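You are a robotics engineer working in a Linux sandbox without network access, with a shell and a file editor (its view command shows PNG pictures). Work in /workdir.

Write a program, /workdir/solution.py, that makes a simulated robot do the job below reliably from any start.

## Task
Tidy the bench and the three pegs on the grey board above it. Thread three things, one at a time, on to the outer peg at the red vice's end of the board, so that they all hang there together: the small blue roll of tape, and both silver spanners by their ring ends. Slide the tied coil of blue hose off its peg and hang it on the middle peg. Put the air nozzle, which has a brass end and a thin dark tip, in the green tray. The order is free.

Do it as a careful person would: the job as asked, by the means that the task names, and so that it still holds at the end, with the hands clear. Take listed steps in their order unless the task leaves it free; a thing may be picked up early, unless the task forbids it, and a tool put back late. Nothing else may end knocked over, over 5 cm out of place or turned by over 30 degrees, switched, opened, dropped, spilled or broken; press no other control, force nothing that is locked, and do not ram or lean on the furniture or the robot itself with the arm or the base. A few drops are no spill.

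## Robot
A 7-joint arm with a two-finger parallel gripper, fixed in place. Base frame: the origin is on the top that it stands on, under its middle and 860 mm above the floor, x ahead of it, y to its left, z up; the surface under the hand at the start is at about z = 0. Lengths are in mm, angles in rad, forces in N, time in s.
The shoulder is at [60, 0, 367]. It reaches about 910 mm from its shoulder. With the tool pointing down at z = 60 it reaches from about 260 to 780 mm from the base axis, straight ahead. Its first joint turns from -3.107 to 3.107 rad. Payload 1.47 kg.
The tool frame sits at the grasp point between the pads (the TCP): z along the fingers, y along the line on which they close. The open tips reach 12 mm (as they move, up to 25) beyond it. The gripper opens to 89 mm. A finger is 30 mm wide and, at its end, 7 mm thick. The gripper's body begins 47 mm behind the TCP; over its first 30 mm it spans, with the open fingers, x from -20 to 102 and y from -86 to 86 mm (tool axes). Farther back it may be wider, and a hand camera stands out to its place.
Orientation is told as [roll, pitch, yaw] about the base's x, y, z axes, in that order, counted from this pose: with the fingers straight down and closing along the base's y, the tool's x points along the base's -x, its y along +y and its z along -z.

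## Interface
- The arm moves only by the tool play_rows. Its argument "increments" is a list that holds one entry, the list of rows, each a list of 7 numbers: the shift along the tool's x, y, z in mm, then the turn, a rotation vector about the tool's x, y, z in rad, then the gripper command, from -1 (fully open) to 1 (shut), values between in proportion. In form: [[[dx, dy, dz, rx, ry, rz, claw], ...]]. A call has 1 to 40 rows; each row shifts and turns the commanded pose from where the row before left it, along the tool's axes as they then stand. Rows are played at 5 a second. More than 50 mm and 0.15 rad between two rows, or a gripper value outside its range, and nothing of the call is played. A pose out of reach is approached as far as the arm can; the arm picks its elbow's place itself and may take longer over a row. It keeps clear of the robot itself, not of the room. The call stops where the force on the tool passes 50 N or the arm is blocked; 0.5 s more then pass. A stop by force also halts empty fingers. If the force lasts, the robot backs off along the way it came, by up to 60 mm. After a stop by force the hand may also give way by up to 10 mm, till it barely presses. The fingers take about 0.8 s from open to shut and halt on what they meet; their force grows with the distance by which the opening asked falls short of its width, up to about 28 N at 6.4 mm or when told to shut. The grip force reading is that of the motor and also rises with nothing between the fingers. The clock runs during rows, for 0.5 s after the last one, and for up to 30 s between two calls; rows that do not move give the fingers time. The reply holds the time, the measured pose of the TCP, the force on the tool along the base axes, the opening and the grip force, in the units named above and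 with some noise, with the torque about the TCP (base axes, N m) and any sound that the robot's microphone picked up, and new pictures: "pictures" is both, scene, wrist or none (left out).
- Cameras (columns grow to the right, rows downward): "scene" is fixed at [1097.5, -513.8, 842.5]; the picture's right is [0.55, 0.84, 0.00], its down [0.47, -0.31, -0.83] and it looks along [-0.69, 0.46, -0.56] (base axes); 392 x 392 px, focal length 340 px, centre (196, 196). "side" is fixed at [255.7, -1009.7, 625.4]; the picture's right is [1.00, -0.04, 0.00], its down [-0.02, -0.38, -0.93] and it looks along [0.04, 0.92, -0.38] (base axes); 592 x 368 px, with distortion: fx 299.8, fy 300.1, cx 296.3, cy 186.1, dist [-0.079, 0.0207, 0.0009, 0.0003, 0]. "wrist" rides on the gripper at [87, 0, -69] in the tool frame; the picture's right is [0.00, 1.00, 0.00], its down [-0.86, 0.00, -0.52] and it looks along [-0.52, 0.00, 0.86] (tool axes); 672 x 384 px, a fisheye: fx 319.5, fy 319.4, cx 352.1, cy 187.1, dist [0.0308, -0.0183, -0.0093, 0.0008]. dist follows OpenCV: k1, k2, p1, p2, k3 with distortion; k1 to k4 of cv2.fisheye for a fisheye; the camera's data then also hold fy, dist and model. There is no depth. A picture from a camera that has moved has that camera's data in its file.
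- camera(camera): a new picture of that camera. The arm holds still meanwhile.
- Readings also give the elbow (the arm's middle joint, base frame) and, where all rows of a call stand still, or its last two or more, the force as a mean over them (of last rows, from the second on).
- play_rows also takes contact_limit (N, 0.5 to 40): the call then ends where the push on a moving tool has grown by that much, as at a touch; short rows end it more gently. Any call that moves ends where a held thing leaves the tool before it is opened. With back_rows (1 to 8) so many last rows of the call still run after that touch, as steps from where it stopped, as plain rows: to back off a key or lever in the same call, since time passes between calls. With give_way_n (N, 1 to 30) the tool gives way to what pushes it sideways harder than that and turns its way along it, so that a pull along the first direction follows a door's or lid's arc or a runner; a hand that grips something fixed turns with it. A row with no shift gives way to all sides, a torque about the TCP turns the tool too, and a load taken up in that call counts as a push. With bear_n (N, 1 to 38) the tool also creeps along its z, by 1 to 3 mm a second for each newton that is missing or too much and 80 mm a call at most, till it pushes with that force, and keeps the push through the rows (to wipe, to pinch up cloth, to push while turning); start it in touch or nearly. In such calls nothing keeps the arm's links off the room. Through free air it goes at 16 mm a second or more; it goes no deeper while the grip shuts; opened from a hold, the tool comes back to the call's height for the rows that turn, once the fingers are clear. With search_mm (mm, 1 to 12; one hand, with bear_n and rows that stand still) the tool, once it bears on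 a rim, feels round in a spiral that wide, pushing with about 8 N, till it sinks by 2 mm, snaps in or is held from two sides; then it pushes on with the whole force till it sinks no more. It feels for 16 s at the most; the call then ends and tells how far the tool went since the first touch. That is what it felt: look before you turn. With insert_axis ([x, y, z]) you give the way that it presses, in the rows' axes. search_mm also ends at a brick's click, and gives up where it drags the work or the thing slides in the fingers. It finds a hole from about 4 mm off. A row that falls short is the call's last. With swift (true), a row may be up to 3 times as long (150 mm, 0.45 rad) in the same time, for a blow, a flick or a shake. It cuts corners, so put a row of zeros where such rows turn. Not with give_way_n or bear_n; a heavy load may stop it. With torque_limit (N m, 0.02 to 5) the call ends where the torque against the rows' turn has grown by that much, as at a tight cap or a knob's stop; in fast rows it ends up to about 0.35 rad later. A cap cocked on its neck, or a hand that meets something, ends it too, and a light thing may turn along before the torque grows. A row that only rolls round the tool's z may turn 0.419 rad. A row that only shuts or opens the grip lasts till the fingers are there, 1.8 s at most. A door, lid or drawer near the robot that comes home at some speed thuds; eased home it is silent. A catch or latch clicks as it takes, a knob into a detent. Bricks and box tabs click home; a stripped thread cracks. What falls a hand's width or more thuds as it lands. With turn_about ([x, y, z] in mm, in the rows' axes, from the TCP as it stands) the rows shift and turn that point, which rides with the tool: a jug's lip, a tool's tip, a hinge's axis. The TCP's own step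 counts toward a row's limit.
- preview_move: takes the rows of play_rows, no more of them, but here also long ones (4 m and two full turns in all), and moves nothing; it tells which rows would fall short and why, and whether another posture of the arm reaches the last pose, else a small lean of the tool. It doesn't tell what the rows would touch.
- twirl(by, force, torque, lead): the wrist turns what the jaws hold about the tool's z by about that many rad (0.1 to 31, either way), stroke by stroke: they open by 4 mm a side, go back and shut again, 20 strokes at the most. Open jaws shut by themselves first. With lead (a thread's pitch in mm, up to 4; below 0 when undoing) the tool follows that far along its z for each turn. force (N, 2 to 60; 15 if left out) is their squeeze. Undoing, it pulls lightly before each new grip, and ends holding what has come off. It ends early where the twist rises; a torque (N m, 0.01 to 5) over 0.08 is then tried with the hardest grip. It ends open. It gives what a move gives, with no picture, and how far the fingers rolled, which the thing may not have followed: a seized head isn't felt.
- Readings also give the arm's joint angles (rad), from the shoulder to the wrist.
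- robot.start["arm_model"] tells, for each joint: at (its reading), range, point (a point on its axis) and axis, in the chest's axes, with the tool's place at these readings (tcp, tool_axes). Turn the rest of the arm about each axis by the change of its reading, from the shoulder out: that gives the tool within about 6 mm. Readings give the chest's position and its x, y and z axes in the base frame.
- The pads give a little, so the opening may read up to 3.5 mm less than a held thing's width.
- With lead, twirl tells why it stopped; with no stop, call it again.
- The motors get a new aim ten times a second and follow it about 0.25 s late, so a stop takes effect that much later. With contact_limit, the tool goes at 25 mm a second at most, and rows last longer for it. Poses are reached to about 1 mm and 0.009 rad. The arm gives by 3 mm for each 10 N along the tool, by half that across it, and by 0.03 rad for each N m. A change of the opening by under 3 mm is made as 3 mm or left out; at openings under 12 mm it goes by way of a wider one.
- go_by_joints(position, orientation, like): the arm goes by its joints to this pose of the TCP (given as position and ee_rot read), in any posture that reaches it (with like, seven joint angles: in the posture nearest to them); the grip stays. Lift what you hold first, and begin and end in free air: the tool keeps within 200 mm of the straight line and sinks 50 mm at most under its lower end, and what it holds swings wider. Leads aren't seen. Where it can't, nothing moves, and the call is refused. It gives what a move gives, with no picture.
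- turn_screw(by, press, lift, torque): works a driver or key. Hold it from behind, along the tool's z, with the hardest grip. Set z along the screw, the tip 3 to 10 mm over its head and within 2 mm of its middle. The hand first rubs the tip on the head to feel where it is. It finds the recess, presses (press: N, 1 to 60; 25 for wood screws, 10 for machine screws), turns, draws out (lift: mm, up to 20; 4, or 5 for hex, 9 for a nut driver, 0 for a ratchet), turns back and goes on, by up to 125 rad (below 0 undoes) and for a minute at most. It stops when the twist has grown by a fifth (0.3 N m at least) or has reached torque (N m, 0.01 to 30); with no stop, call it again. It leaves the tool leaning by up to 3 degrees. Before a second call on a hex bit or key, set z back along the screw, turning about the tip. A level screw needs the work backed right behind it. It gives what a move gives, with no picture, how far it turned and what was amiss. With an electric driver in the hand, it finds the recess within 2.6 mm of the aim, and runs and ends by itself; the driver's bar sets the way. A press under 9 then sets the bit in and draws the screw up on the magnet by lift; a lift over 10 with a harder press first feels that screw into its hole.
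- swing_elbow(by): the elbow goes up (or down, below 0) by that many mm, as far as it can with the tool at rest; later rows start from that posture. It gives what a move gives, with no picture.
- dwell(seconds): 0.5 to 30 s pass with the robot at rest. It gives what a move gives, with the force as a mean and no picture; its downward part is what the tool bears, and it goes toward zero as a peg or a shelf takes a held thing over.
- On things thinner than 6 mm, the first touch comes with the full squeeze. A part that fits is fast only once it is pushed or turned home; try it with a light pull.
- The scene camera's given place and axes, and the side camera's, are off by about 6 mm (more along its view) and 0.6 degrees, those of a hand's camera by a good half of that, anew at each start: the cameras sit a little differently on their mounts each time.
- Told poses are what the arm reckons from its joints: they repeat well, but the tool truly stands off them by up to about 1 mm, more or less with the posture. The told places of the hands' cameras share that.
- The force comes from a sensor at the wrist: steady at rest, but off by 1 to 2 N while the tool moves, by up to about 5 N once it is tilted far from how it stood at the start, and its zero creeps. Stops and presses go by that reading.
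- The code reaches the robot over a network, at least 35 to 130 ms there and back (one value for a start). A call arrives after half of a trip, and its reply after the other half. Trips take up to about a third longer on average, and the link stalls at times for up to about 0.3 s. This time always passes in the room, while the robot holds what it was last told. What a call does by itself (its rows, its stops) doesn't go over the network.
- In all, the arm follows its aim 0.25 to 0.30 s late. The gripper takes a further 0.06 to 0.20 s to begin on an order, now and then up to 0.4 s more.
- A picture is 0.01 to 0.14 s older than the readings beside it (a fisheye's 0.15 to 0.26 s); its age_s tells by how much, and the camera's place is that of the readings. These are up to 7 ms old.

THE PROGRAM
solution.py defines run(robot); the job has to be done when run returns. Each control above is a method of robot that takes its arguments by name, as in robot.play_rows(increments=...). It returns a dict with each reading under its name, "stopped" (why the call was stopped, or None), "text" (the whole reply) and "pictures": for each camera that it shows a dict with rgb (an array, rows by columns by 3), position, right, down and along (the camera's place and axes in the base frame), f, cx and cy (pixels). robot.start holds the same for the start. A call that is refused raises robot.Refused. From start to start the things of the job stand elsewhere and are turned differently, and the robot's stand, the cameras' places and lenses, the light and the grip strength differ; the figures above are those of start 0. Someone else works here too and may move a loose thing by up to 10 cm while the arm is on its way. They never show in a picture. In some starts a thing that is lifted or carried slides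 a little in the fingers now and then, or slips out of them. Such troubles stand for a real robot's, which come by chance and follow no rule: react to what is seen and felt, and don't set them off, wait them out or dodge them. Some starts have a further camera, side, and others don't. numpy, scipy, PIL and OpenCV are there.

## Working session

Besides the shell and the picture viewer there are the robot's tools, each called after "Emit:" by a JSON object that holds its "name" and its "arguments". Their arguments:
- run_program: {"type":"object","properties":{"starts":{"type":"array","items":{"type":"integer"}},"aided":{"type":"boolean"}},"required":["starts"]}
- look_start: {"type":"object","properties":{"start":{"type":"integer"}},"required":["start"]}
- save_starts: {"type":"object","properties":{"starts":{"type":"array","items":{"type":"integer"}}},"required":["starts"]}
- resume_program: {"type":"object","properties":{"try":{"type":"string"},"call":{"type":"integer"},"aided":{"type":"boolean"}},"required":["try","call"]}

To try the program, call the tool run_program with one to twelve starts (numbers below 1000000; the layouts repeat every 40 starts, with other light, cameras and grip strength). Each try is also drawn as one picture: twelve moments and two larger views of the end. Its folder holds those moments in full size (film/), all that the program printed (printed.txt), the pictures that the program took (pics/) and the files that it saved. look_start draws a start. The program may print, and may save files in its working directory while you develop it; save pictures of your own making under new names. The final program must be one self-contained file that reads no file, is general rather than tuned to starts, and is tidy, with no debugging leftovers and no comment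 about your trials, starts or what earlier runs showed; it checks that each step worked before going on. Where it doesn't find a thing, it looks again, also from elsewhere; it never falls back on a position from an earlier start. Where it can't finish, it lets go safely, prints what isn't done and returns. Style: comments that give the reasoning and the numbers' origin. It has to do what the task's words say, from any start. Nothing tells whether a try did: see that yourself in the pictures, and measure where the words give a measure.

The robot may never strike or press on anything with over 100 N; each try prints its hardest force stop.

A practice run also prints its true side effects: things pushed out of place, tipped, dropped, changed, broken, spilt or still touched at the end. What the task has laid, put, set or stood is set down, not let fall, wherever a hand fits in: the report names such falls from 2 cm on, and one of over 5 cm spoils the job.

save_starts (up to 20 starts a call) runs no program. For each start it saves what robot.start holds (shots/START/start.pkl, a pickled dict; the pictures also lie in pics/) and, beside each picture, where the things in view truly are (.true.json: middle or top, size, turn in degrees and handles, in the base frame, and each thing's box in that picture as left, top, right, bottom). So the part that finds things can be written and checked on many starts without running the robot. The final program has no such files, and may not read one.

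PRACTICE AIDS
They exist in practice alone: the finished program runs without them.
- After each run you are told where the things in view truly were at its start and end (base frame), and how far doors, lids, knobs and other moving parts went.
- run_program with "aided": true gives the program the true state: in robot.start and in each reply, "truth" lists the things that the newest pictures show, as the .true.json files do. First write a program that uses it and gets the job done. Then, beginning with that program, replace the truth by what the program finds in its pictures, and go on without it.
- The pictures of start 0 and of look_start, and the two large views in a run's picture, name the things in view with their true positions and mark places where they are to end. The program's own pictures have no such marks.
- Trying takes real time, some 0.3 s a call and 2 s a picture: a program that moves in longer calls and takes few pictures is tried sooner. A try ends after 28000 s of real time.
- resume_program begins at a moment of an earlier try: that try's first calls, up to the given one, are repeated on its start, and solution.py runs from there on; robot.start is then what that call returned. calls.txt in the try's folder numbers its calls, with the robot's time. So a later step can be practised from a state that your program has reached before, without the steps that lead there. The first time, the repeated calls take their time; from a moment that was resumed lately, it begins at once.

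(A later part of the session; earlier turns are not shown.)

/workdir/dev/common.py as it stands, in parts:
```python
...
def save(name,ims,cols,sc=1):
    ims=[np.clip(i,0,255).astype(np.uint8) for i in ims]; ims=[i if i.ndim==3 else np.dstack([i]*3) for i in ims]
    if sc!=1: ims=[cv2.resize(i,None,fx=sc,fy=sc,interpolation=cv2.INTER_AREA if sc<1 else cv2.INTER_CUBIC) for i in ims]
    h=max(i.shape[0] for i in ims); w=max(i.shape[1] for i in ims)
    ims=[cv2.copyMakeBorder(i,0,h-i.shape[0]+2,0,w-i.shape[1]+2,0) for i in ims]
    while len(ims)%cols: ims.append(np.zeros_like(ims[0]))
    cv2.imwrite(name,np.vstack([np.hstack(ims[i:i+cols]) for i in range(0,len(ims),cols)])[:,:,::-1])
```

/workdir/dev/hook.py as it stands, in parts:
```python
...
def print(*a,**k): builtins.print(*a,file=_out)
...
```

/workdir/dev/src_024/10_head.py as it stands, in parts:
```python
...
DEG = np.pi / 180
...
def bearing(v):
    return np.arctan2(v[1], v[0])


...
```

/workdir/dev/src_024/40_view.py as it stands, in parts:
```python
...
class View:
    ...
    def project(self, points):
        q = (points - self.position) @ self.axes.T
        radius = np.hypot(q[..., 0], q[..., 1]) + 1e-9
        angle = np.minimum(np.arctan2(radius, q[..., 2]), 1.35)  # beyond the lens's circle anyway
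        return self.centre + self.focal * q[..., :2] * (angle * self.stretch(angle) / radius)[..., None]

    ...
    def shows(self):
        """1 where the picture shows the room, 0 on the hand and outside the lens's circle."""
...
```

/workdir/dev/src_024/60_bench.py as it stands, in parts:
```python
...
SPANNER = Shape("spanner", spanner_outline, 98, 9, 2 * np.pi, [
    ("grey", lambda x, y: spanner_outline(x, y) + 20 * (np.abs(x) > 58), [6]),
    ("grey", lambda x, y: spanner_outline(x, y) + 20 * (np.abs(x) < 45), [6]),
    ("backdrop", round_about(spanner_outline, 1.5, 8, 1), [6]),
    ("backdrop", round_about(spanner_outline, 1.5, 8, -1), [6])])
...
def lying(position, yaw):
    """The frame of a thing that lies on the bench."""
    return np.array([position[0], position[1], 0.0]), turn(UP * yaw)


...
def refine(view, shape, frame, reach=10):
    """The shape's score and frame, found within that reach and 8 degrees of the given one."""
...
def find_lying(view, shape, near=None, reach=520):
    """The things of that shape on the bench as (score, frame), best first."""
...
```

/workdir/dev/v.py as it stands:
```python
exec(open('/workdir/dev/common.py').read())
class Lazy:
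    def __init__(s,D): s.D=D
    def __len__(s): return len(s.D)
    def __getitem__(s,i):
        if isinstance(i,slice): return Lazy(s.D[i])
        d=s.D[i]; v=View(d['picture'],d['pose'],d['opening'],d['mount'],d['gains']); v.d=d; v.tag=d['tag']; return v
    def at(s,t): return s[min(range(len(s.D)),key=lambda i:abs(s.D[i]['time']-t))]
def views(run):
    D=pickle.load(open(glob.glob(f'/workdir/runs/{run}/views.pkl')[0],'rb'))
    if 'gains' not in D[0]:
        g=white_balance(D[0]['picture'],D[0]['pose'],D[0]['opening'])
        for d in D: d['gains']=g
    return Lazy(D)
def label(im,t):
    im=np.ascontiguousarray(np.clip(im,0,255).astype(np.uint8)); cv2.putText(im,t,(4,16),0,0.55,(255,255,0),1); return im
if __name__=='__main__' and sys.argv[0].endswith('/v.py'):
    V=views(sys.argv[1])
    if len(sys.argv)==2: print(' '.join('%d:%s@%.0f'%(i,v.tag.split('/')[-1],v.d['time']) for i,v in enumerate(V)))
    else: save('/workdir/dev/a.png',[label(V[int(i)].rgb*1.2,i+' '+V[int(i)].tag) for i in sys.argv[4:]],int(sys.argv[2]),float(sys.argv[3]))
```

Emit:
{"name": "run_program", "arguments": {"starts": [15,25,23,32], "aided": true}}

```text
start 15: the program ran to its end; ended at 646 s after 308 calls; force stops 0; side effects: spanner was dropped, not set down; picture: runs/025_start15/film.png
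truly, at the start (base frame, mm): insulating tape middle [289.0, 12.0, 10.0], turned 151.0 degrees; right peg top [520.0, 580.0, 463.0], turned 0.0 degrees; spanner middle [262.0, 118.0, 4.0], turned -15.0 degrees; spanner middle [424.0, 158.0, 4.0], turned -118.0 degrees; tied hose coil middle [200.0, 582.0, 405.0], turned 0.0 degrees; middle peg top [360.0, 580.0, 463.0], turned 0.0 degrees; brass air nozzle middle [538.0, 353.0, 7.0], turned 11.0 degrees; green pass tray middle [665.0, 14.0, 15.0], turned 116.0 degrees
truly, at the end (base frame, mm): insulating tape middle [289.0, 12.0, 10.0], turned 151.0 degrees; right peg top [520.0, 580.0, 463.0], turned 0.0 degrees; spanner middle [536.0, 346.0, 4.0], turned 6.0 degrees; spanner middle [424.0, 158.0, 4.0], turned -118.0 degrees; tied hose coil middle [200.0, 582.0, 405.0], turned 0.0 degrees; middle peg top [360.0, 580.0, 463.0], turned 0.0 degrees; brass air nozzle middle [539.0, 332.0, 7.0], turned 8.0 degrees; green pass tray middle [665.0, 14.0, 15.0], turned 116.0 degrees; gauge plunger middle [390.0, 350.0, 125.0], slid to -0.0 (shut 0.0, open 40.0); vice jaw middle [810.0, 470.0, 70.0], slid to -0.0 (shut 0.0, open 80.0); blue rag middle [744.0, 199.0, 3.0], its own corners [[695.0, 140.0, 1.0], [700.0, 139.0, 3.0], [701.0, 141.0, 5.0], [696.0, 144.0, 6.0]], 27% lying open; steel setting disc middle [261.0, 250.0, 5.0], turned 0.0 degrees; vice screw bar middle [885.0, 470.0, 46.0], turned to -0.0 degrees (shut 0.0, open 200.0)
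truly, parts that move: gauge plunger slides from 0 (shut) to 40 (open) mm: -0 at the start, -0 to -0 on the way, -0 at the end; hand valve lever turns from -20 (shut) to 20 (open) degrees: -20 at the start, -20 to -20 on the way, -20 at the end; vice jaw slides from 0 (shut) to 80 (open) mm: -0 at the start, -0 to -0 on the way, -0 at the end; throttle knob turns from -90 (shut) to 90 (open) degrees: 90 at the start, 90 to 90 on the way, 90 at the end; test cylinder rod slides from 0 (shut) to 60 (open) mm: 0 at the start, 0 to 0 on the way, 0 at the end; blue release sleeve slides from 0 (shut) to 5 (open) mm: -0 at the start, -0 to -0 on the way, -0 at the end; vice screw bar turns from 0 (shut) to 200 (open) degrees: -0 at the start, -0 to -0 on the way, -0 at the end
pitch 25 back 190 found 1 landed(in,side,z) [[50, 178, 4]]
pitch -15 back 190 found 1 landed(in,side,z) [[-81, 96, 4]]
pitch 0 back 190 found 1 landed(in,side,z) [[-12, 88, 4]]
the fingers came down on something besid
the fingers came down on something besid
the fingers came down on something besid
the fingers came down on something besid
the fingers came down on something besid
the fingers came down on something besid
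 433.4  ! take(spanner ) Failed('the fingers came down on something beside the spanner')
 469.3  ! take(spanner ) Failed('the fingers came down on something beside the spanner')
 516.5  ! take(spanner ) Failed('the fingers came down on something beside the spanner')
 551.6  ! take(spanner ) Failed('the fingers came down on something beside the spanner')
 587.4  ! take(spanner ) Failed('the fingers came down on something beside the spanner')
 633.2  ! take(spanner ) Failed('the fingers came down on something beside the spanner')
 646.0  END views 44 cpu 88

start 25: the program ran to its end; ended at 681 s after 370 calls; force stops 0; side effects: spanner was dropped, not set down; picture: runs/025_start25/film.png
truly, at the start (base frame, mm): insulating tape middle [343.0, -84.0, 10.0], turned 162.0 degrees; right peg top [520.0, 580.0, 463.0], turned 0.0 degrees; spanner middle [205.0, 127.0, 4.0], turned -144.0 degrees; spanner middle [393.0, 215.0, 4.0], turned -36.0 degrees; tied hose coil middle [200.0, 582.0, 405.0], turned 0.0 degrees; middle peg top [360.0, 580.0, 463.0], turned 0.0 degrees; brass air nozzle middle [544.0, 512.0, 7.0], turned 48.0 degrees; green pass tray middle [749.0, 28.0, 15.0], turned -65.0 degrees
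truly, at the end (base frame, mm): insulating tape middle [343.0, -84.0, 10.0], turned 162.0 degrees; right peg top [520.0, 580.0, 463.0], turned 0.0 degrees; spanner middle [205.0, 127.0, 4.0], turned -144.0 degrees; spanner middle [574.0, 294.0, 4.0], turned 112.0 degrees; tied hose coil middle [200.0, 582.0, 405.0], turned 0.0 degrees; middle peg top [360.0, 580.0, 463.0], turned 0.0 degrees; brass air nozzle middle [544.0, 512.0, 7.0], turned 48.0 degrees; green pass tray middle [749.0, 28.0, 15.0], turned -65.0 degrees; gauge plunger middle [390.0, 350.0, 125.0], slid to -0.0 (shut 0.0, open 40.0); steel setting disc middle [268.0, 250.0, 5.0], turned 0.0 degrees; throttle knob middle [160.0, 385.0, 41.0], turned to 90.0 degrees (shut -90.0, open 90.0); test cylinder rod middle [144.0, 460.0, 40.0], slid to 0.0 (shut 0.0, open 60.0); hand valve lever middle [63.0, 387.0, 94.0], turned to -20.0 degrees (shut -20.0, open 20.0); flat screwdriver middle [100.0, 290.0, 15.0], turned 3.0 degrees
truly, parts that move: gauge plunger slides from 0 (shut) to 40 (open) mm: -0 at the start, -0 to -0 on the way, -0 at the end; hand valve lever turns from -20 (shut) to 20 (open) degrees: -20 at the start, -20 to -20 on the way, -20 at the end; vice jaw slides from 0 (shut) to 80 (open) mm: -0 at the start, -0 to -0 on the way, -0 at the end; throttle knob turns from -90 (shut) to 90 (open) degrees: 90 at the start, 90 to 90 on the way, 90 at the end; test cylinder rod slides from 0 (shut) to 60 (open) mm: 0 at the start, 0 to 0 on the way, 0 at the end; vice screw bar turns from 0 (shut) to 200 (open) degrees: -0 at the start, -0 to -0 on the way, -0 at the end
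stopped in row 10: the held thing left t
the arm has no way there
the fingers stand 0 mm apart, so they ha
stopped in row 4: the held thing left th
pitch -15 back 189 found 1 landed(in,side,z) [[-75, 121, 4]]
pitch 0 back 189 found 1 landed(in,side,z) [[18, 95, 4]]
pitch 25 back 190 found 1 landed(in,side,z) [[60, 135, 4]]
the held thing left the tool; the comman
pitch -15 back 190 found 1 landed(in,side,z) [[-64, 124, 4]]
 150.0  ! take(spanner ) Failed('stopped in row 10: the held thing left the tool; the commanded pose is now the measured one')
 209.5  ! begin() Failed('the arm has no way there')
 261.4  ! take(spanner ) Failed('the fingers stand 0 mm apart, so they have not got the spanner')
 314.6  ! take(spanner ) Failed('stopped in row 4: the held thing left the tool; the commanded pose is now the measured one')
 598.8  ! begin() Failed('the held thing left the tool; the commanded pose is now the measured one')
 675.6  END views 50 cpu 104

start 23: the program ran to its end; ended at 957 s after 466 calls; force stops 0; side effects: spanner was dropped, not set down; spanner was dropped, not set down; picture: runs/025_start23/film.png
truly, at the start (base frame, mm): insulating tape middle [396.0, -53.0, 10.0], turned -20.0 degrees; right peg top [570.0, 580.0, 463.0], turned 0.0 degrees; spanner middle [268.0, -9.0, 4.0], turned 78.0 degrees; spanner middle [556.0, 30.0, 4.0], turned 98.0 degrees; tied hose coil middle [250.0, 582.0, 405.0], turned 0.0 degrees; middle peg top [410.0, 580.0, 463.0], turned 0.0 degrees; brass air nozzle middle [607.0, 435.0, 7.0], turned 128.0 degrees; green pass tray middle [786.0, -82.0, 15.0], turned -38.0 degrees
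truly, at the end (base frame, mm): insulating tape middle [396.0, -53.0, 10.0], turned -20.0 degrees; right peg top [570.0, 580.0, 463.0], turned 0.0 degrees; spanner middle [396.0, 545.0, 4.0], turned -99.0 degrees; spanner middle [606.0, 255.0, 4.0], turned 99.0 degrees; tied hose coil middle [250.0, 582.0, 405.0], turned 0.0 degrees; middle peg top [410.0, 580.0, 463.0], turned 0.0 degrees; brass air nozzle middle [622.0, 376.0, 7.0], turned -153.0 degrees; green pass tray middle [786.0, -82.0, 15.0], turned -38.0 degrees; gauge plunger middle [440.0, 350.0, 125.0], slid to -0.0 (shut 0.0, open 40.0); steel setting disc middle [350.0, 183.0, 5.0], turned 0.0 degrees; throttle knob middle [210.0, 385.0, 41.0], turned to 90.0 degrees (shut -90.0, open 90.0); test cylinder rod middle [194.0, 460.0, 40.0], slid to 0.0 (shut 0.0, open 60.0); hand valve lever middle [113.0, 387.0, 94.0], turned to -20.0 degrees (shut -20.0, open 20.0); flat screwdriver middle [150.0, 290.0, 15.0], turned 3.0 degrees
truly, parts that move: red air valve lever turns from 90 (shut) to 0 (open) degrees: 0 at the start, 0 to 0 on the way, 0 at the end; gauge plunger slides from 0 (shut) to 40 (open) mm: -0 at the start, -0 to -0 on the way, -0 at the end; hand valve lever turns from -20 (shut) to 20 (open) degrees: -20 at the start, -20 to -20 on the way, -20 at the end; vice jaw slides from 0 (shut) to 80 (open) mm: -0 at the start, -0 to -0 on the way, -0 at the end; throttle knob turns from -90 (shut) to 90 (open) degrees: 90 at the start, 90 to 90 on the way, 90 at the end; test cylinder rod slides from 0 (shut) to 60 (open) mm: 0 at the start, 0 to 0 on the way, 0 at the end; vice screw bar turns from 0 (shut) to 200 (open) degrees: -0 at the start, -0 to -0 on the way, -0 at the end; blue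 release sleeve slides from 0 (shut) to 5 (open) mm: -0 at the start, -0 to -0 on the way, -0 at the end
the held thing left the tool; the comman
stopped in row 8: the held thing left th
pitch -15 back 190 found 1 landed(in,side,z) [[151, 19, 4]]
pitch 0 back 189 found 1 landed(in,side,z) [[102, 50, 7]]
pitch 25 back 190 found 1 landed(in,side,z) [[184, -105, 4]]
the fingers came down on something behin
the fingers came down on something behin
pitch -15 back 190 found 1 landed(in,side,z) [[-67, 117, 10]]
pitch 0 back 189 found 1 landed(in,side,z) [[-105, 107, 4]]
 152.6  ! begin() Failed('the held thing left the tool; the commanded pose is now the measured one')
 193.1  ! take(spanner ) Failed('stopped in row 8: the held thing left the tool; the commanded pose is now the measured one')
 581.3   ! rake(spanner Way(6.8 cr2.3 end=[520.2 492.6  27.3] z=[ 49.   9. -87.] x10 n=4 RAKE)) Failed('the fingers came down on something behind the spanner')
 641.0   ! rake(spanner Way(7.5 cr1.8 end=[520.5 493.3  27.3] z=[ 49.   8. -87.] x-170 n=4 RAKE)) Failed('the fingers came down on something behind the spanner')
 952.6  END views 59 cpu 194

start 32: the program ran to its end; ended at 881 s after 503 calls; force stops 0; side effects: spanner was dropped, not set down; spanner was dropped, not set down; picture: runs/025_start32/film.png
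truly, at the start (base frame, mm): insulating tape middle [337.0, -67.0, 10.0], turned -126.0 degrees; right peg top [470.0, 580.0, 463.0], turned 0.0 degrees; spanner middle [219.0, 145.0, 4.0], turned 27.0 degrees; spanner middle [469.0, 156.0, 4.0], turned 50.0 degrees; tied hose coil middle [150.0, 582.0, 405.0], turned 0.0 degrees; middle peg top [310.0, 580.0, 463.0], turned 0.0 degrees; brass air nozzle middle [564.0, 320.0, 7.0], turned 78.0 degrees; green pass tray middle [508.0, -15.0, 15.0], turned -39.0 degrees
truly, at the end (base frame, mm): insulating tape middle [337.0, -67.0, 10.0], turned -126.0 degrees; right peg top [470.0, 580.0, 463.0], turned 0.0 degrees; spanner middle [498.0, 323.0, 7.0], turned 11.0 degrees; spanner middle [485.0, 338.0, 4.0], turned 3.0 degrees; tied hose coil middle [150.0, 582.0, 405.0], turned 0.0 degrees; middle peg top [310.0, 580.0, 463.0], turned 0.0 degrees; brass air nozzle middle [594.0, 313.0, 7.0], turned 70.0 degrees; green pass tray middle [508.0, -15.0, 15.0], turned -39.0 degrees; gauge plunger middle [340.0, 350.0, 125.0], slid to -0.0 (shut 0.0, open 40.0); steel setting disc middle [290.0, 250.0, 5.0], turned 0.0 degrees; throttle knob middle [110.0, 385.0, 41.0], turned to 90.0 degrees (shut -90.0, open 90.0); test cylinder rod middle [94.0, 460.0, 40.0], slid to 0.0 (shut 0.0, open 60.0); hand valve lever middle [13.0, 387.0, 94.0], turned to -20.0 degrees (shut -20.0, open 20.0)
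truly, parts that move: gauge plunger slides from 0 (shut) to 40 (open) mm: -0 at the start, -0 to -0 on the way, -0 at the end; hand valve lever turns from -20 (shut) to 20 (open) degrees: -20 at the start, -20 to -20 on the way, -20 at the end; vice jaw slides from 0 (shut) to 80 (open) mm: -0 at the start, -0 to -0 on the way, -0 at the end; throttle knob turns from -90 (shut) to 90 (open) degrees: 90 at the start, 90 to 90 on the way, 90 at the end; test cylinder rod slides from 0 (shut) to 60 (open) mm: 0 at the start, 0 to 0 on the way, 0 at the end; vice screw bar turns from 0 (shut) to 200 (open) degrees: -0 at the start, -0 to -0 on the way, -0 at the end; blue release sleeve slides from 0 (shut) to 5 (open) mm: -0 at the start, -0 to -0 on the way, -0 at the end; red air valve lever turns from 90 (shut) to 0 (open) degrees: 0 at the start, 0 to 0 on the way, 0 at the end
pitch -15 back 189 found 1 landed(in,side,z) [[-73, 77, 4]]
pitch 0 back 189 found 1 landed(in,side,z) [[-5, 186, 9]]
the fingers stand 0 mm apart, so they ha
the fingers stand 0 mm apart, so they ha
pitch 25 back 190 found 1 landed(in,side,z) [[167, 20, 4]]
pitch -15 back 190 found 1 landed(in,side,z) [[-40, 108, 4]]
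pitch 0 back 189 found 0 landed(in,side,z) [[-11, 86, 12]]
pitch 25 back 190 found 1 landed(in,side,z) [[77, 121, 4]]
pitch -15 back 189 found 1 landed(in,side,z) [[-38, 100, 7]]
 304.6  ! take(spanner ) Failed('the fingers stand 0 mm apart, so they have not got the spanner')
 354.2  ! take(spanner ) Failed('the fingers stand 0 mm apart, so they have not got the spanner')
 875.8  END views 56 cpu 146
```

```bash
cd /workdir; awk '$1>380' runs/025_start15/log.txt | cut -c1-210 | grep -v "recover\|> take" | head -40; python3 dev/v.py 025_start15 | tr ' ' '\n' | awk -F@ '$2>380 && $2<480' | tr '\n' ' '
```

```text
 384.9  begin() = Way(-3.8 cr0.0 end=[448.2 337.4 425.4] z=[  0. 100.   0.] x0 n=2) 
 399.5  round [448.5 358.4 480.3] {'spanner': ['0.93 [423.1 159.5   0. ]/62', '0.75 [533.3 345.7   0. ]/-174'], 'tape': ['0.87 [287.8  11.7   0. ]/0'], 'nozzle': ['0.97 [536.4 350.4   0. ]/-169'], 'tray': ['0.8
 415.4   begin() = Way(0.8 cr0.6 end=[514.1 343.6  29.3] z=[-26.  -3. -97.] x-174 n=3) 
 416.3   spot spanner [533.3 345.7   0. ]/-174 -> [533.8 344.9   0. ]/-174 0.71
 428.5   spot spanner [533.8 344.9   0. ]/-174 -> [533.9 345.7   0. ]/-174 0.75
 433.4    stop: stopped in row 11: the force on the tool changed by as much as was ask F [0.2 0.  0.1] at [516.9 344.7  41.1]
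 433.4   settle([[514.7 343.6  29.3]/-174] 1.51) = 13.33 
 433.4  ! take(spanner ) Failed('the fingers came down on something beside the spanner')
 450.5   begin() = Way(2.0 cr0.0 end=[514.  343.5  26.3] z=[   0.    0. -100.] x-154 n=3) 
 451.4   spot spanner [533.9 345.7   0. ]/-174 -> [533.8 345.1   0. ]/-174 0.76
 464.4   spot spanner [533.8 345.1   0. ]/-174 -> [534.9 346.    0. ]/-174 0.62
 469.3    stop: stopped in row 11: the force on the tool changed by as much as was ask F [0.5 0.  0.1] at [515.8 343.7  36. ]
 469.3   settle([[515.  343.8  26.3]/-154] 2.67) = 12.40 
 469.3  ! take(spanner ) Failed('the fingers came down on something beside the spanner')
 497.3   begin() = Way(3.7 cr0.0 end=[515.  343.8  26.3] z=[   0.    0. -100.] x6 n=3 unfit) 
 498.1   spot spanner [534.9 346.    0. ]/-174 -> [532.7 345.    0. ]/-174 0.60
 511.3   spot spanner [532.7 345.    0. ]/-174 -> [532.  345.4   0. ]/-174 0.58
 516.5    stop: stopped in row 11: the force on the tool changed by as much as was ask F [ 0.   0.1 -0.5] at [512.7 342.8  40.5]
 516.5   settle([[512.1 343.1  26.3]/6] 1.53) = 15.77 
 516.5  ! take(spanner ) Failed('the fingers came down on something beside the spanner')
 532.6   begin() = Way(4.9 cr0.0 end=[546.9 347.1  26.3] z=[   0.    0. -100.] x6 n=3 unfit) 
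 533.5   spot spanner [532.  345.4   0. ]/-174 -> [532.4 345.2   0. ]/-174 0.68
 546.2   spot spanner [532.4 345.2   0. ]/-174 -> [532.6 345.3   0. ]/-174 0.58
 551.6    stop: stopped in row 11: the force on the tool changed by as much as was ask F [-0.2  0.  -0.1] at [547.5 346.8  36.4]
 551.6   settle([[547.5 346.9  26.3]/6] 1.53) = 11.67 
 551.6  ! take(spanner ) Failed('the fingers came down on something beside the spanner')
 568.0   begin() = Way(5.6 cr0.0 end=[500.  341.8  30.4] z=[-50.  -5. -87.] x6 n=3 unfit) 
 568.8   spot spanner [532.6 345.3   0. ]/-174 -> [532.6 345.    0. ]/-174 0.56
 582.4   spot spanner [532.6 345.    0. ]/-174 -> [529.4 346.3   0. ]/-173 0.36
 587.4    stop: stopped in row 11: the force on the tool changed by as much as was ask F [ 0.2  0.7 -0.9] at [500.4 343.   43.9]
 587.4   settle([[496.9 342.   30.4]/7] 1.46) = 14.98 
 587.4  ! take(spanner ) Failed('the fingers came down on something beside the spanner')
 615.5   begin() = Way(4.2 cr0.0 end=[544.3 348.2  26.3] z=[   0.    0. -100.] x-173 n=3 unfit) 
 616.3   spot spanner [529.4 346.3   0. ]/-173 -> [533.6 344.3   0. ]/-174 0.59
 628.9   spot spanner [533.6 344.3   0. ]/-174 -> [534.1 345.9   0. ]/-174 0.54
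 633.2    stop: stopped in row 11: the force on the tool changed by as much as was ask F [ 0.1  0.2 -0.9] at [549.5 347.4  36.7]
 633.2   settle([[549.  347.6  26.3]/-174] 1.53) = 11.97 
 633.2  ! take(spanner ) Failed('the fingers came down on something beside the spanner')
 646.0  END views 44 cpu 88
31:@400 32:take@416 33:take@428 34:take@451 35:take@464 
```

```bash
cd /workdir; for r in 024_start46 024_start65 024_start70 024_start78 025_start25 025_start32; do echo == $r; grep -B6 -A5 "! take.*stand 0" runs/$r/log.txt | cut -c1-170 | grep -v "> \|! "; done
```

```text
== 024_start46
 324.3    begin() = Way(0.8 cr0.0 end=[318.9  63.1  29.3] z=[-24.   9. -97.] x-21 n=3) 
 345.4     stop: stopped in row 9: the force on the tool changed by as much as was aske F [-0.2 -0.3  0.3] at [318.2  62.3  27.6]
 345.4    settle([[317.3  61.5  29.3]/-22] 1.51) = -0.17 
 370.0    begin() = Way(0.8 cr0.0 end=[316.   62.1  29.3] z=[ 24. -10. -97.] x-22 n=3) 
== 024_start65
 259.2    begin() = Way(0.0 cr0.0 end=[377.  225.3  26.3] z=[   0.    0. -100.] x143 n=3) 
 279.2     stop: stopped in row 7: the force on the tool changed by as much as was aske F [-0.3 -0.2  0.5] at [376.5 227.   28.5]
 279.2    settle([[376.1 225.8  26.3]/144] 1.53) = 3.77 
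 301.4    begin() = Way(1.9 cr0.0 end=[365.8 233.4  30.4] z=[-40.  30. -87.] x144 n=3) 
== 024_start70
 465.6    begin() = Way(0.0 cr0.0 end=[387.7  13.5  22.2] z=[   0.    0. -100.] x0 n=3) 
 483.8     stop: stopped in row 8: the force on the tool changed by as much as was aske F [-0.3  0.4  1. ] at [388.6  12.   14.8]
 483.8    settle([[388.4  13.   22.2]/0] 7.74) = 0.32 
 518.9    begin() = Way(0.0 cr0.0 end=[388.4  13.   22.2] z=[   0.    0. -100.] x40 n=3) 
== 024_start78
 325.0    begin() = Way(0.0 cr0.0 end=[545.8  86.4  26.3] z=[   0.    0. -100.] x-16 n=3) 
 345.8     stop: stopped in row 8: the force on the tool changed by as much as was aske F [ 0.3 -0.6  0.6] at [545.1  86.3  25.2]
 345.8    settle([[545.3  86.3  26.3]/-16] 1.53) = 0.47 
 368.7    begin() = Way(2.0 cr0.0 end=[545.3  86.3  26.3] z=[   0.    0. -100.] x-36 n=3) 
== 025_start25
 238.8   begin() = Way(0.0 cr0.0 end=[512.   20.   26.3] z=[   0.    0. -100.] x90 n=3) 
 258.6    stop: stopped in row 8: the force on the tool changed by as much as was aske F [0.2 0.5 0.3] at [513.7  20.7  25.1]
 258.6   settle([[512.7  20.7  26.3]/90] 1.53) = 0.37 
 280.3   begin() = Way(2.0 cr0.0 end=[512.7  20.7  26.3] z=[   0.    0. -100.] x70 n=3) 
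 285.8   begin() = Way(0.0 cr0.0 end=[582.3  24.5  26.3] z=[   0.    0. -100.] x90 n=3) 
== 025_start32
 282.7   begin() = Way(0.8 cr0.4 end=[608.4 353.7  29.3] z=[ 26.  -3. -97.] x-8 n=3) 
 301.4    stop: stopped in row 4: the force on the tool changed by as much as was aske F [-0.6  0.   0.2] at [606.1 352.5  36.9]
 301.4   settle([[604.8 353.2  29.3]/-8] 1.51) = 9.13 
 332.3   begin() = Way(4.5 cr0.0 end=[604.8 353.2  29.3] z=[ 26.  -3. -97.] x172 n=3 unfit) 
 351.4    stop: stopped in row 3: the force on the tool changed by as much as was aske F [0.1 0.4 0.7] at [604.6 351.   38.3]
 351.4   settle([[603.4 350.9  29.3]/166] 1.51) = 10.53 
 398.4   round [584.7 355.6   0. ] {'spanner': ['0.93 [583.3 356.2   0. ]/-14', '0.86 [216.3 145.7   0. ]/-153'], 'tape': ['0.87 [335.8 -66.2   0. ]/0'], 'nozzle': ['0.96
 415.2   begin() = Way(2.6 cr0.9 end=[608.1 349.8  29.5] z=[ 69. -18. -71.] x-14 n=3) 
```

```bash
cd /workdir; for r in 024_start46 024_start65 024_start70 024_start78 025_start25; do echo == $r; grep -B6 -A9 "! take.*stand 0" runs/$r/log.txt | cut -c1-150 | grep "spot\|stand 0\|grip" ; done; python3 dev/v.py 024_start65 | tr ' ' '\n' | awk -F@ '$2>255 && $2<320' | tr '\n' ' '; grep -n "" runs/024_start70/calls.txt | awk '{print}' | grep -n " 48[3-9]\.\| 49[0-9]\.\| 50[01]\." | cut -c1-260 | head -12; head -3 runs/024_start70/calls.txt | cut -c1-300
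```

```text
== 024_start46
 325.1    spot spanner [299.5  70.6   0. ]/-21 -> [300.6  68.5   0. ]/-22 0.95
 338.6    spot spanner [300.6  68.5   0. ]/-22 -> [298.1  69.3   0. ]/-22 0.84
 349.1   ! take(spanner ) Failed('the fingers stand 0 mm apart, so they have not got the spanner')
 349.1  ! hang(spanner 1) Failed('the fingers stand 0 mm apart, so they have not got the spanner')
 371.1    spot spanner [298.1  69.3   0. ]/-22 -> [346.8 119.9   0. ]/-12 0.95
 377.8    spot spanner [346.8 119.9   0. ]/-12 -> [347.4 120.7   0. ]/-13 0.93
 390.4    spot spanner [347.4 120.7   0. ]/-13 -> [345.2 121.1   0. ]/-13 0.85
== 024_start65
 260.2    spot spanner [393.  213.3   0. ]/143 -> [390.2 214.6   0. ]/144 0.82
 272.8    spot spanner [390.2 214.6   0. ]/144 -> [392.2 213.9   0. ]/144 0.91
 283.0   ! take(spanner ) Failed('the fingers stand 0 mm apart, so they have not got the spanner')
 283.0  ! hang(spanner 1) Failed('the fingers stand 0 mm apart, so they have not got the spanner')
 303.1    spot spanner [392.2 213.9   0. ]/144 -> [341.4 233.3   0. ]/139 0.86
 309.9    spot spanner [341.4 233.3   0. ]/139 -> [341.9 233.6   0. ]/139 0.79
 323.4    spot spanner [341.9 233.6   0. ]/139 -> [343.3 232.2   0. ]/139 0.89
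== 024_start70
 467.1    spot tape [387.7  13.5   0. ]/0 -> [388.5  13.4   0. ]/0 0.89
 478.1    spot tape [388.5  13.4   0. ]/0 -> [388.4  13.    0. ]/0 0.92
 500.5   ! take(tape ) Failed('the fingers stand 0 mm apart, so they have not got the tape')
 500.5  ! hang(tape 1) Failed('the fingers stand 0 mm apart, so they have not got the tape')
 519.7    spot tape [388.4  13.    0. ]/0 -> [458.   56.5   0. ]/0 0.90
 524.2    spot tape [458.   56.5   0. ]/0 -> [458.3  56.7   0. ]/0 0.88
 535.2    spot tape [458.3  56.7   0. ]/0 -> [458.6  56.1   0. ]/0 0.92
== 024_start78
 325.9    spot spanner [526.6  91.8   0. ]/-16 -> [526.5  91.1   0. ]/-16 0.92
 339.3    spot spanner [526.5  91.1   0. ]/-16 -> [526.1  91.9   0. ]/-16 0.92
 348.8   ! take(spanner ) Failed('the fingers stand 0 mm apart, so they have not got the spanner')
 348.8  ! hang(spanner 1) Failed('the fingers stand 0 mm apart, so they have not got the spanner')
 369.6    spot spanner [526.1  91.9   0. ]/-16 -> [502.   25.8   0. ]/-15 0.88
 375.2    spot spanner [502.   25.8   0. ]/-15 -> [501.7  26.1   0. ]/-15 0.91
 388.0    spot spanner [501.7  26.1   0. ]/-15 -> [500.4  26.1   0. ]/-15 0.88
== 025_start25
 239.5   spot spanner [512.   0.   0.]/90 -> [512.3   1.9   0. ]/90 0.94
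 252.1   spot spanner [512.3   1.9   0. ]/90 -> [512.7   0.7   0. ]/90 0.91
 261.4  ! take(spanner ) Failed('the fingers stand 0 mm apart, so they have not got the spanner')
 281.0   spot spanner [512.7   0.7   0. ]/90 -> [582.2   4.5   0. ]/90 0.91
 286.6   spot spanner [582.2   4.5   0. ]/90 -> [581.8   5.    0. ]/90 0.94
 299.1   spot spanner [581.8   5.    0. ]/90 -> [582.3   3.2   0. ]/90 0.91
28:take@260 29:take@273 30:take@303 31:take@310 272:272:272 483.8 s play_rows
273:273:273 484.6 s play_rows
274:274:274 500.5 s play_rows
275:275:275 501.3 s play_rows
1 0.8 s play_rows
2 2.7 s play_rows
3 3.9 s go_by_joints
```

```bash
cd /workdir; python3 dev/v.py 025_start15 2 1 32 33
```

```text
(no output)
```

View /workdir/dev/a.png

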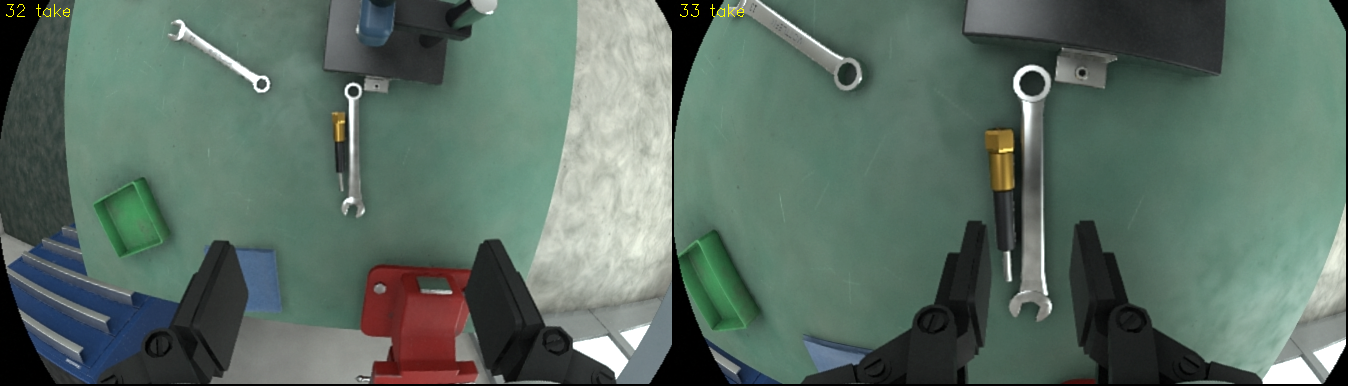

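```bash
cd /workdir; awk '$1>770 && $1<3200' runs/024_start72/log.txt | grep -v "seen {\|> survey\|SWING\|> recover\|> hang" | cut -c1-150 | head -50; grep -c "spot spanner.*None" runs/024_start72/log.txt; grep "! \(rake\|take\)\|> rake" runs/024_start72/log.txt | awk '$1>780' | cut -c1-170; python3 dev/v.py 024_start72 | tr ' ' '\n' | awk -F@ '$2>775 && $2<830 || $2>1175 && $2<1215' | tr '\n' ' '
```

```text
 777.7    ! begin() Failed('the held thing left the tool; the commanded pose is now the measured one')
 777.7   ! thread(39.50) Failed('the held thing left the tool; the commanded pose is now the measured one')
 777.7  ! hang(spanner 2) Failed('the held thing left the tool; the commanded pose is now the measured one')
 778.1   stop: stopped in row 1: the held thing left the tool; the commanded pose is  F [ 0.4  1.1 -1.5] at [469.3 451.2 485.4]
 807.0   round [469.3 451.2 485.4] {'spanner': [], 'tape': ['0.88 [337.2 -65.5   0. ]/0'], 'nozzle': ['0.88 [507.  -10.1   0. ]/99'], 'tray': ['0.85 [
 807.0   > take(spanner )
 832.6    round [469.3 451.2 485.4] {'spanner': [], 'tape': ['0.88 [337.2 -65.5   0. ]/0'], 'nozzle': ['0.88 [507.  -10.1   0. ]/99'], 'tray': ['0.85 
1162.0    round [427.5 602.6   0. ] {'spanner': ['0.34 [427.5 602.6   0. ]/-108'], 'tape': ['0.88 [337.2 -65.5   0. ]/0'], 'nozzle': ['0.88 [507.  -10
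1180.1    begin() = Way(8.4 cr0.0 end=[457.4 490.   29.1] z=[-37.  34. -87.] x-43 n=4 RAKE) 
1180.9    spot spanner [427.5 602.6   0. ]/-108 -> None 
1205.8    round [427.5 602.6   0. ] {'spanner': [], 'tape': ['0.88 [337.2 -65.5   0. ]/0'], 'nozzle': ['0.88 [507.  -10.1   0. ]/99'], 'tray': ['0.86 
1359.3    begin() = Way(8.4 cr0.0 end=[456.9 498.3  29.1] z=[-36.  35. -87.] x-44 n=4 RAKE) 
1360.9    spot spanner [430.1 611.6   0. ]/-109 -> None 
1386.7    round [430.1 611.6   0. ] {'spanner': [], 'tape': ['0.88 [337.2 -65.5   0. ]/0'], 'nozzle': ['0.88 [507.  -10.1   0. ]/99'], 'tray': ['0.86 
1579.2    begin() = Way(8.4 cr0.0 end=[457.9 499.4  29.1] z=[-36.  35. -87.] x-44 n=4 RAKE) 
1580.8    spot spanner [430.1 612.5   0. ]/-109 -> None 
1605.6    round [430.1 612.5   0. ] {'spanner': [], 'tape': ['0.88 [337.2 -65.5   0. ]/0'], 'nozzle': ['0.89 [505.4 -10.8   0. ]/99'], 'tray': ['0.86 
1782.5    begin() = Way(8.4 cr0.0 end=[457.  498.7  29.1] z=[-36.  35. -87.] x-45 n=4 RAKE) 
1784.1    spot spanner [430.4 612.1   0. ]/-110 -> None 
1808.5    round [430.4 612.1   0. ] {'spanner': [], 'tape': ['0.88 [337.2 -65.5   0. ]/0'], 'nozzle': ['0.89 [505.4 -10.8   0. ]/99'], 'tray': ['0.86 
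1957.2    begin() = Way(8.4 cr0.0 end=[456.1 497.7  29.1] z=[-36.  35. -87.] x-45 n=4 RAKE) 
1958.0    spot spanner [429.7 611.2   0. ]/-110 -> None 
1984.8    round [429.7 611.2   0. ] {'spanner': [], 'tape': ['0.88 [337.2 -65.5   0. ]/0'], 'nozzle': ['0.89 [505.4 -10.8   0. ]/99'], 'tray': ['0.86 
2150.6    begin() = Way(8.4 cr0.0 end=[456.6 497.4  29.1] z=[-36.  35. -87.] x-44 n=4 RAKE) 
2152.2    spot spanner [429.7 610.7   0. ]/-109 -> None 
2152.2   ! take(spanner ) Failed('the spanner was never where it had been seen')
2152.2  ! hang(spanner 2) Failed('the spanner was never where it had been seen')
2154.4   > take(spanner )
2181.4    round [429.7 610.7   0. ] {'spanner': [], 'tape': ['0.88 [337.2 -65.5   0. ]/0'], 'nozzle': ['0.89 [505.4 -10.8   0. ]/99'], 'tray': ['0.86 
2353.2    begin() = Way(8.8 cr0.0 end=[462.8 493.1  28.3] z=[-51.  49. -71.] x136 n=4 RAKE) 
2354.0    spot spanner [430.5 611.7   0. ]/-109 -> None 
2378.8    round [430.5 611.7   0. ] {'spanner': [], 'tape': ['0.88 [337.2 -65.5   0. ]/0'], 'nozzle': ['0.89 [505.4 -10.8   0. ]/99'], 'tray': ['0.86 
2560.8    begin() = Way(8.8 cr0.0 end=[462.5 493.3  28.3] z=[-51.  49. -71.] x136 n=4 RAKE) 
2562.3    spot spanner [429.3 611.6   0. ]/-109 -> None 
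2585.0    round [429.3 611.6   0. ] {'spanner': [], 'tape': ['0.88 [339.4 -66.8   0. ]/0'], 'nozzle': ['0.89 [505.4 -10.8   0. ]/99'], 'tray': ['0.86 
2761.4    begin() = Way(8.8 cr0.0 end=[462.6 489.8  28.3] z=[-50.  50. -71.] x135 n=4 RAKE) 
2763.0    spot spanner [431.1 608.7   0. ]/-110 -> None 
2786.9    round [431.1 608.7   0. ] {'spanner': [], 'tape': ['0.88 [339.4 -66.8   0. ]/0'], 'nozzle': ['0.89 [505.4 -10.8   0. ]/99'], 'tray': ['0.86 
2957.3    begin() = Way(8.8 cr0.0 end=[462.6 492.3  28.3] z=[-51.  49. -71.] x136 n=4 RAKE) 
2958.9    spot spanner [430.1 610.8   0. ]/-109 -> None 
2982.0    round [430.1 610.8   0. ] {'spanner': [], 'tape': ['0.88 [339.4 -66.8   0. ]/0'], 'nozzle': ['0.89 [505.4 -10.8   0. ]/99'], 'tray': ['0.86 
3131.3    begin() = Way(8.4 cr0.0 end=[453.7 484.8  29.1] z=[-35.  35. -87.] x135 n=4 RAKE) 
3132.1    spot spanner [427.6 598.3   0. ]/-110 -> None 
3156.9    round [427.6 598.3   0. ] {'spanner': [], 'tape': ['0.88 [339.4 -66.8   0. ]/0'], 'nozzle': ['0.89 [505.4 -10.8   0. ]/99'], 'tray': ['0.86 
68
2152.2   ! take(spanner ) Failed('the spanner was never where it had been seen')
3533.5   ! take(spanner ) Failed('the spanner was never where it had been seen')
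4853.0   ! take(spanner ) Failed('the spanner was never where it had been seen')
6236.2   ! take(spanner ) Failed('the spanner was never where it had been seen')
6635.6   ! take(spanner ) Failed('the arm has no way there')
8272.4   ! take(spanner ) Failed('the spanner was never where it had been seen')
9898.8   ! take(spanner ) Failed('the spanner was never where it had been seen')
11252.1   ! take(spanner ) Failed('the spanner was never where it had been seen')
12618.0   ! take(spanner ) Failed('the spanner was never where it had been seen')
14175.2   ! take(spanner ) Failed('the spanner was never where it had been seen')
15847.6   ! take(spanner ) Failed('the spanner was never where it had been seen')
56:recover@791 57:recover@799 58:recover@807 59:take@817 60:take@825 95:take@1181 96:take@1189 97:take@1198 98:take@1206 
```

```bash
cd /workdir; cat > dev/t.py <<'E'
exec(open('/workdir/dev/v.py').read())
V=views('024_start72'); ims=[]
for i in (56,57,58,95):
    v=V[i]; print(i,[(round(s,2),f[0].round(),round(bearing(f[1][:,0])/DEG)) for s,f in find_lying(v,SPANNER,np.array([430,610,0.]),130)], refine(v,SPANNER,lying([434,620],-109*DEG),20)[0])
    ims.append(label(v.rgb*1.2,str(i)))
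save('/workdir/dev/a.png',ims,2)
E
python3 dev/t.py
```

```text
56 [(0.42, array([439., 626.,   0.]), -111)] 0.4216201901435852
57 [(0.32, array([438., 626.,   0.]), -110)] 0.3164762258529663
58 [(0.33, array([436., 626.,   0.]), -109)] 0.3291420638561249
95 [(0.32, array([440., 625.,   0.]), -110)] 0.3214196562767029
```

View /workdir/dev/a.png

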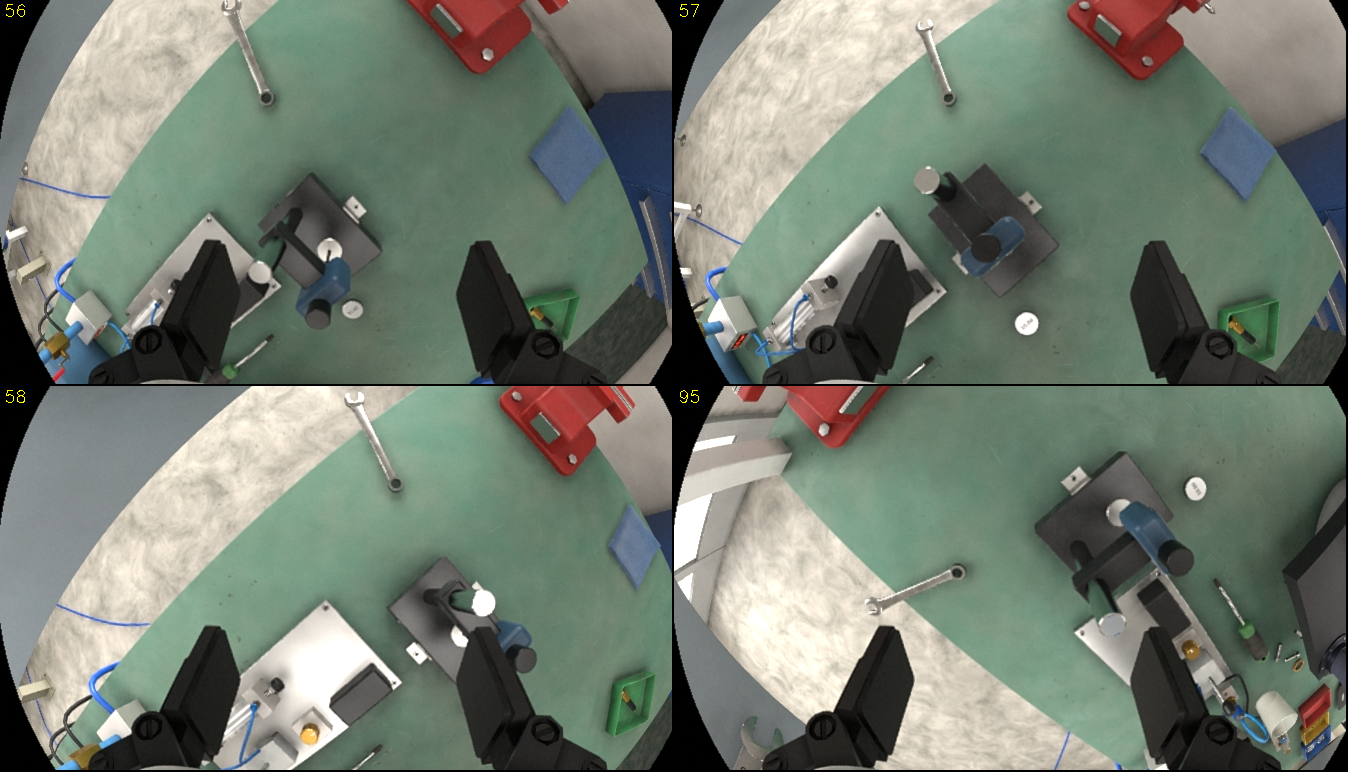

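```bash
cd /workdir; cat > dev/t.py <<'E'
exec(open('/workdir/dev/v.py').read())
for run,idx,p in (('024_start62',(56,57,59,60,62,63),(261,105)),('024_start46',(52,53,54,55,56),(349,-72))):
    V=views(run)
    for i in idx:
        v=V[i]; c=np.array([*p,31.]); px=v.project(c).astype(int)
        if not(20<px[0]<650 and 20<px[1]<364): continue
        w=v.blue[px[1]-20:px[1]+20,px[0]-25:px[0]+25]; m=w>0.4
        allb=v.blue[(v.blue>0.4)&(v.shows()>0)]
        print(run,i,'tape',np.percentile(w[m],[10,25,50,90]) if m.any() else None,'all',np.percentile(allb,[10,50,90]))
V=views('024_start62'); v=V[56]; print('rag',np.percentile(v.blue[40:70,475:510],[10,50,90]),'gauge',np.percentile(v.blue[205:220,225:240],[10,50,90]))
V=views('024_start72'); v=V[56]; print('rag',np.percentile(v.blue[140:170,550:585],[10,50,90]))
E
python3 dev/t.py; cat dev/plan_test.py | head -50; cat dev/ev.py | head -40
```

```text
024_start62 56 tape [0.53 0.62 0.75 1.18] all [0.5  0.6  0.88]
024_start62 57 tape [0.55 0.64 0.78 1.19] all [0.46 0.6  0.96]
024_start62 59 tape [0.52 0.63 0.76 1.18] all [0.5  0.6  0.87]
024_start62 60 tape [0.55 0.64 0.8  1.19] all [0.47 0.61 0.97]
024_start62 62 tape [0.52 0.64 0.82 1.15] all [0.46 0.61 0.93]
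024_start46 52 tape [0.52 0.7  0.96 1.16] all [0.42 0.55 1.13]
024_start46 53 tape [0.52 0.66 0.82 1.2 ] all [0.43 0.55 1.02]
024_start46 54 tape [0.51 0.61 0.84 1.16] all [0.5  0.87 1.11]
024_start46 55 tape [0.56 0.71 0.98 1.18] all [0.42 0.55 1.14]
024_start46 56 tape [0.55 0.67 0.85 1.2 ] all [0.43 0.56 1.04]
rag [0.52 0.53 0.54] gauge [0.41 0.46 0.55]
rag [0.44 0.46 0.48]
exec(open('/workdir/dev/v.py').read())
class R:
    class Refused(Exception): pass
def job(run,s,upto=None):
    r=R(); r.start=start(s%40); J=Job(r); V=views(run)[:upto]
    for v in V:
        if 'survey' in v.tag or 'recover' in v.tag: J.bench.add(v)
    b=[v.d['board'] for v in V if v.d['board']][-1]; J.board=Board(*b); J.peg=2
    return J,V
def best(J,shape,frame,enough=3,verd={},tight=False):
    J.seen[shape]=[(1,frame)]
    room=J.room(low=True); clutter=J.clutter(frame)
    def sur(way):
        if way.fit:
            key=way.held[0].tobytes()+way.held[1].tobytes()
            if key not in verd: verd[key]=bool(J.ways_into_tray(J.seen[TRAY][0][1],way.held)[0]) if shape is NOZZLE else bool(J.ways_to_hang(shape,way.held,34))
            way.fit=verd[key]
            return 0 if way.fit else DETOUR
        return 0
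    ways=[*ways_to_grip(shape,frame,J.board,tight),*J.useful_rakes(shape,frame,clutter,tight)]
    W=J.choose(ways,room,clutter,sur,enough=enough)
    for w in W:
        c,r=w.spheres(); n=len(hand_spheres(0)); f=np.flatnonzero(r[:n]<8); w.fg=clutter(c[:,f],r[f]).min()
    return W
def desc(w):
    z=w.path[-1][1][:,2]
    return '%s c%.1f cr%.1f fg%.0f lean%.0f n%d'%('RAKE' if w.held is None else 'fit' if w.fit else 'unfit',w.cost,w.crowded,w.fg,np.degrees(np.arccos(min(1,-z[2]))),len(w.path))
def chain(J,shape,frame):
    out=[]
    for _ in range(4):
        W=best(J,shape,frame)
        if not W or W[0].crowded>1.5: W=best(J,shape,frame,tight=True)
        if not W: out.append('NONE'); break
        w=W[0]; out.append(desc(w))
        if w.held is not None: break
        d=unit(w.path[-1][0]-w.path[-2][0]); a=bearing(d)+np.pi/2; y=bearing(frame[1][:,0]); y+=(a-y+np.pi/2)%np.pi-np.pi/2
        frame=lying(frame[0]+75*d,y); out[-1]+=' ->%s'%frame[0][:2].round()
    return out
if __name__=='__main__' and sys.argv[0].endswith('plan_test.py'):
    J,V=job('013_start28',28,21)
    for p,y in (((175,158),-99),((176,170),-111),((138,192),-118),((191,149),108),((181,77),95),((160,50),90),((150,0),45),((120,-140),0),((60,-150),10)):
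        t=time.time(); print(p,y,chain(J,SPANNER,lying(p,y*DEG)),round(time.time()-t))
    J,V=job('013_start11',11,37)
    for p,y in (((535,-572),-86),((590,-420),90),((600,-420),0),((600,-420),180),((580,-300),45),((560,-480),-60)):
        t=time.time(); print(p,y,chain(J,SPANNER,lying(p,y*DEG)),round(time.time()-t))
# offline evaluation of find_lying on recorded views: python3 dev/ev.py tag part
exec(open('/workdir/dev/v.py').read())
tag,part=sys.argv[1],int(sys.argv[2])
runs=sorted(os.path.basename(os.path.dirname(f)) for p in ('014','015','022') for f in glob.glob(f'/workdir/runs/{p}_*/views.pkl'))
out=[]
for run in runs[part::2]:
    V=views(run); s=int(run.split('start')[1]); B=Bench()
    idx=[]
    for i,d in enumerate(V.D):
        if 'take' in d['tag']: break
        if 'survey' in d['tag']: idx.append(i)
    extra={'022_start46':list(range(56,76)),'022_start55':[i for i,d in enumerate(V.D) if 510<d['time']<720],'022_start49':[33,34,35,36,45,47,62]}.get(run,[])
    for i in idx+extra:
        v=V[i]; B.add(v)
        for shape in (SPANNER,NOZZLE):
            for sc,f in find_lying(v,shape):
                out.append((run,i,i in extra,shape.name,sc,f[0][:2],bearing(f[1][:,0])/DEG,bool(B.on_top(f[0][None])[0])))
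pickle.dump(out,open(f'/workdir/dev/ev_{tag}_{part}.pkl','wb'))
```

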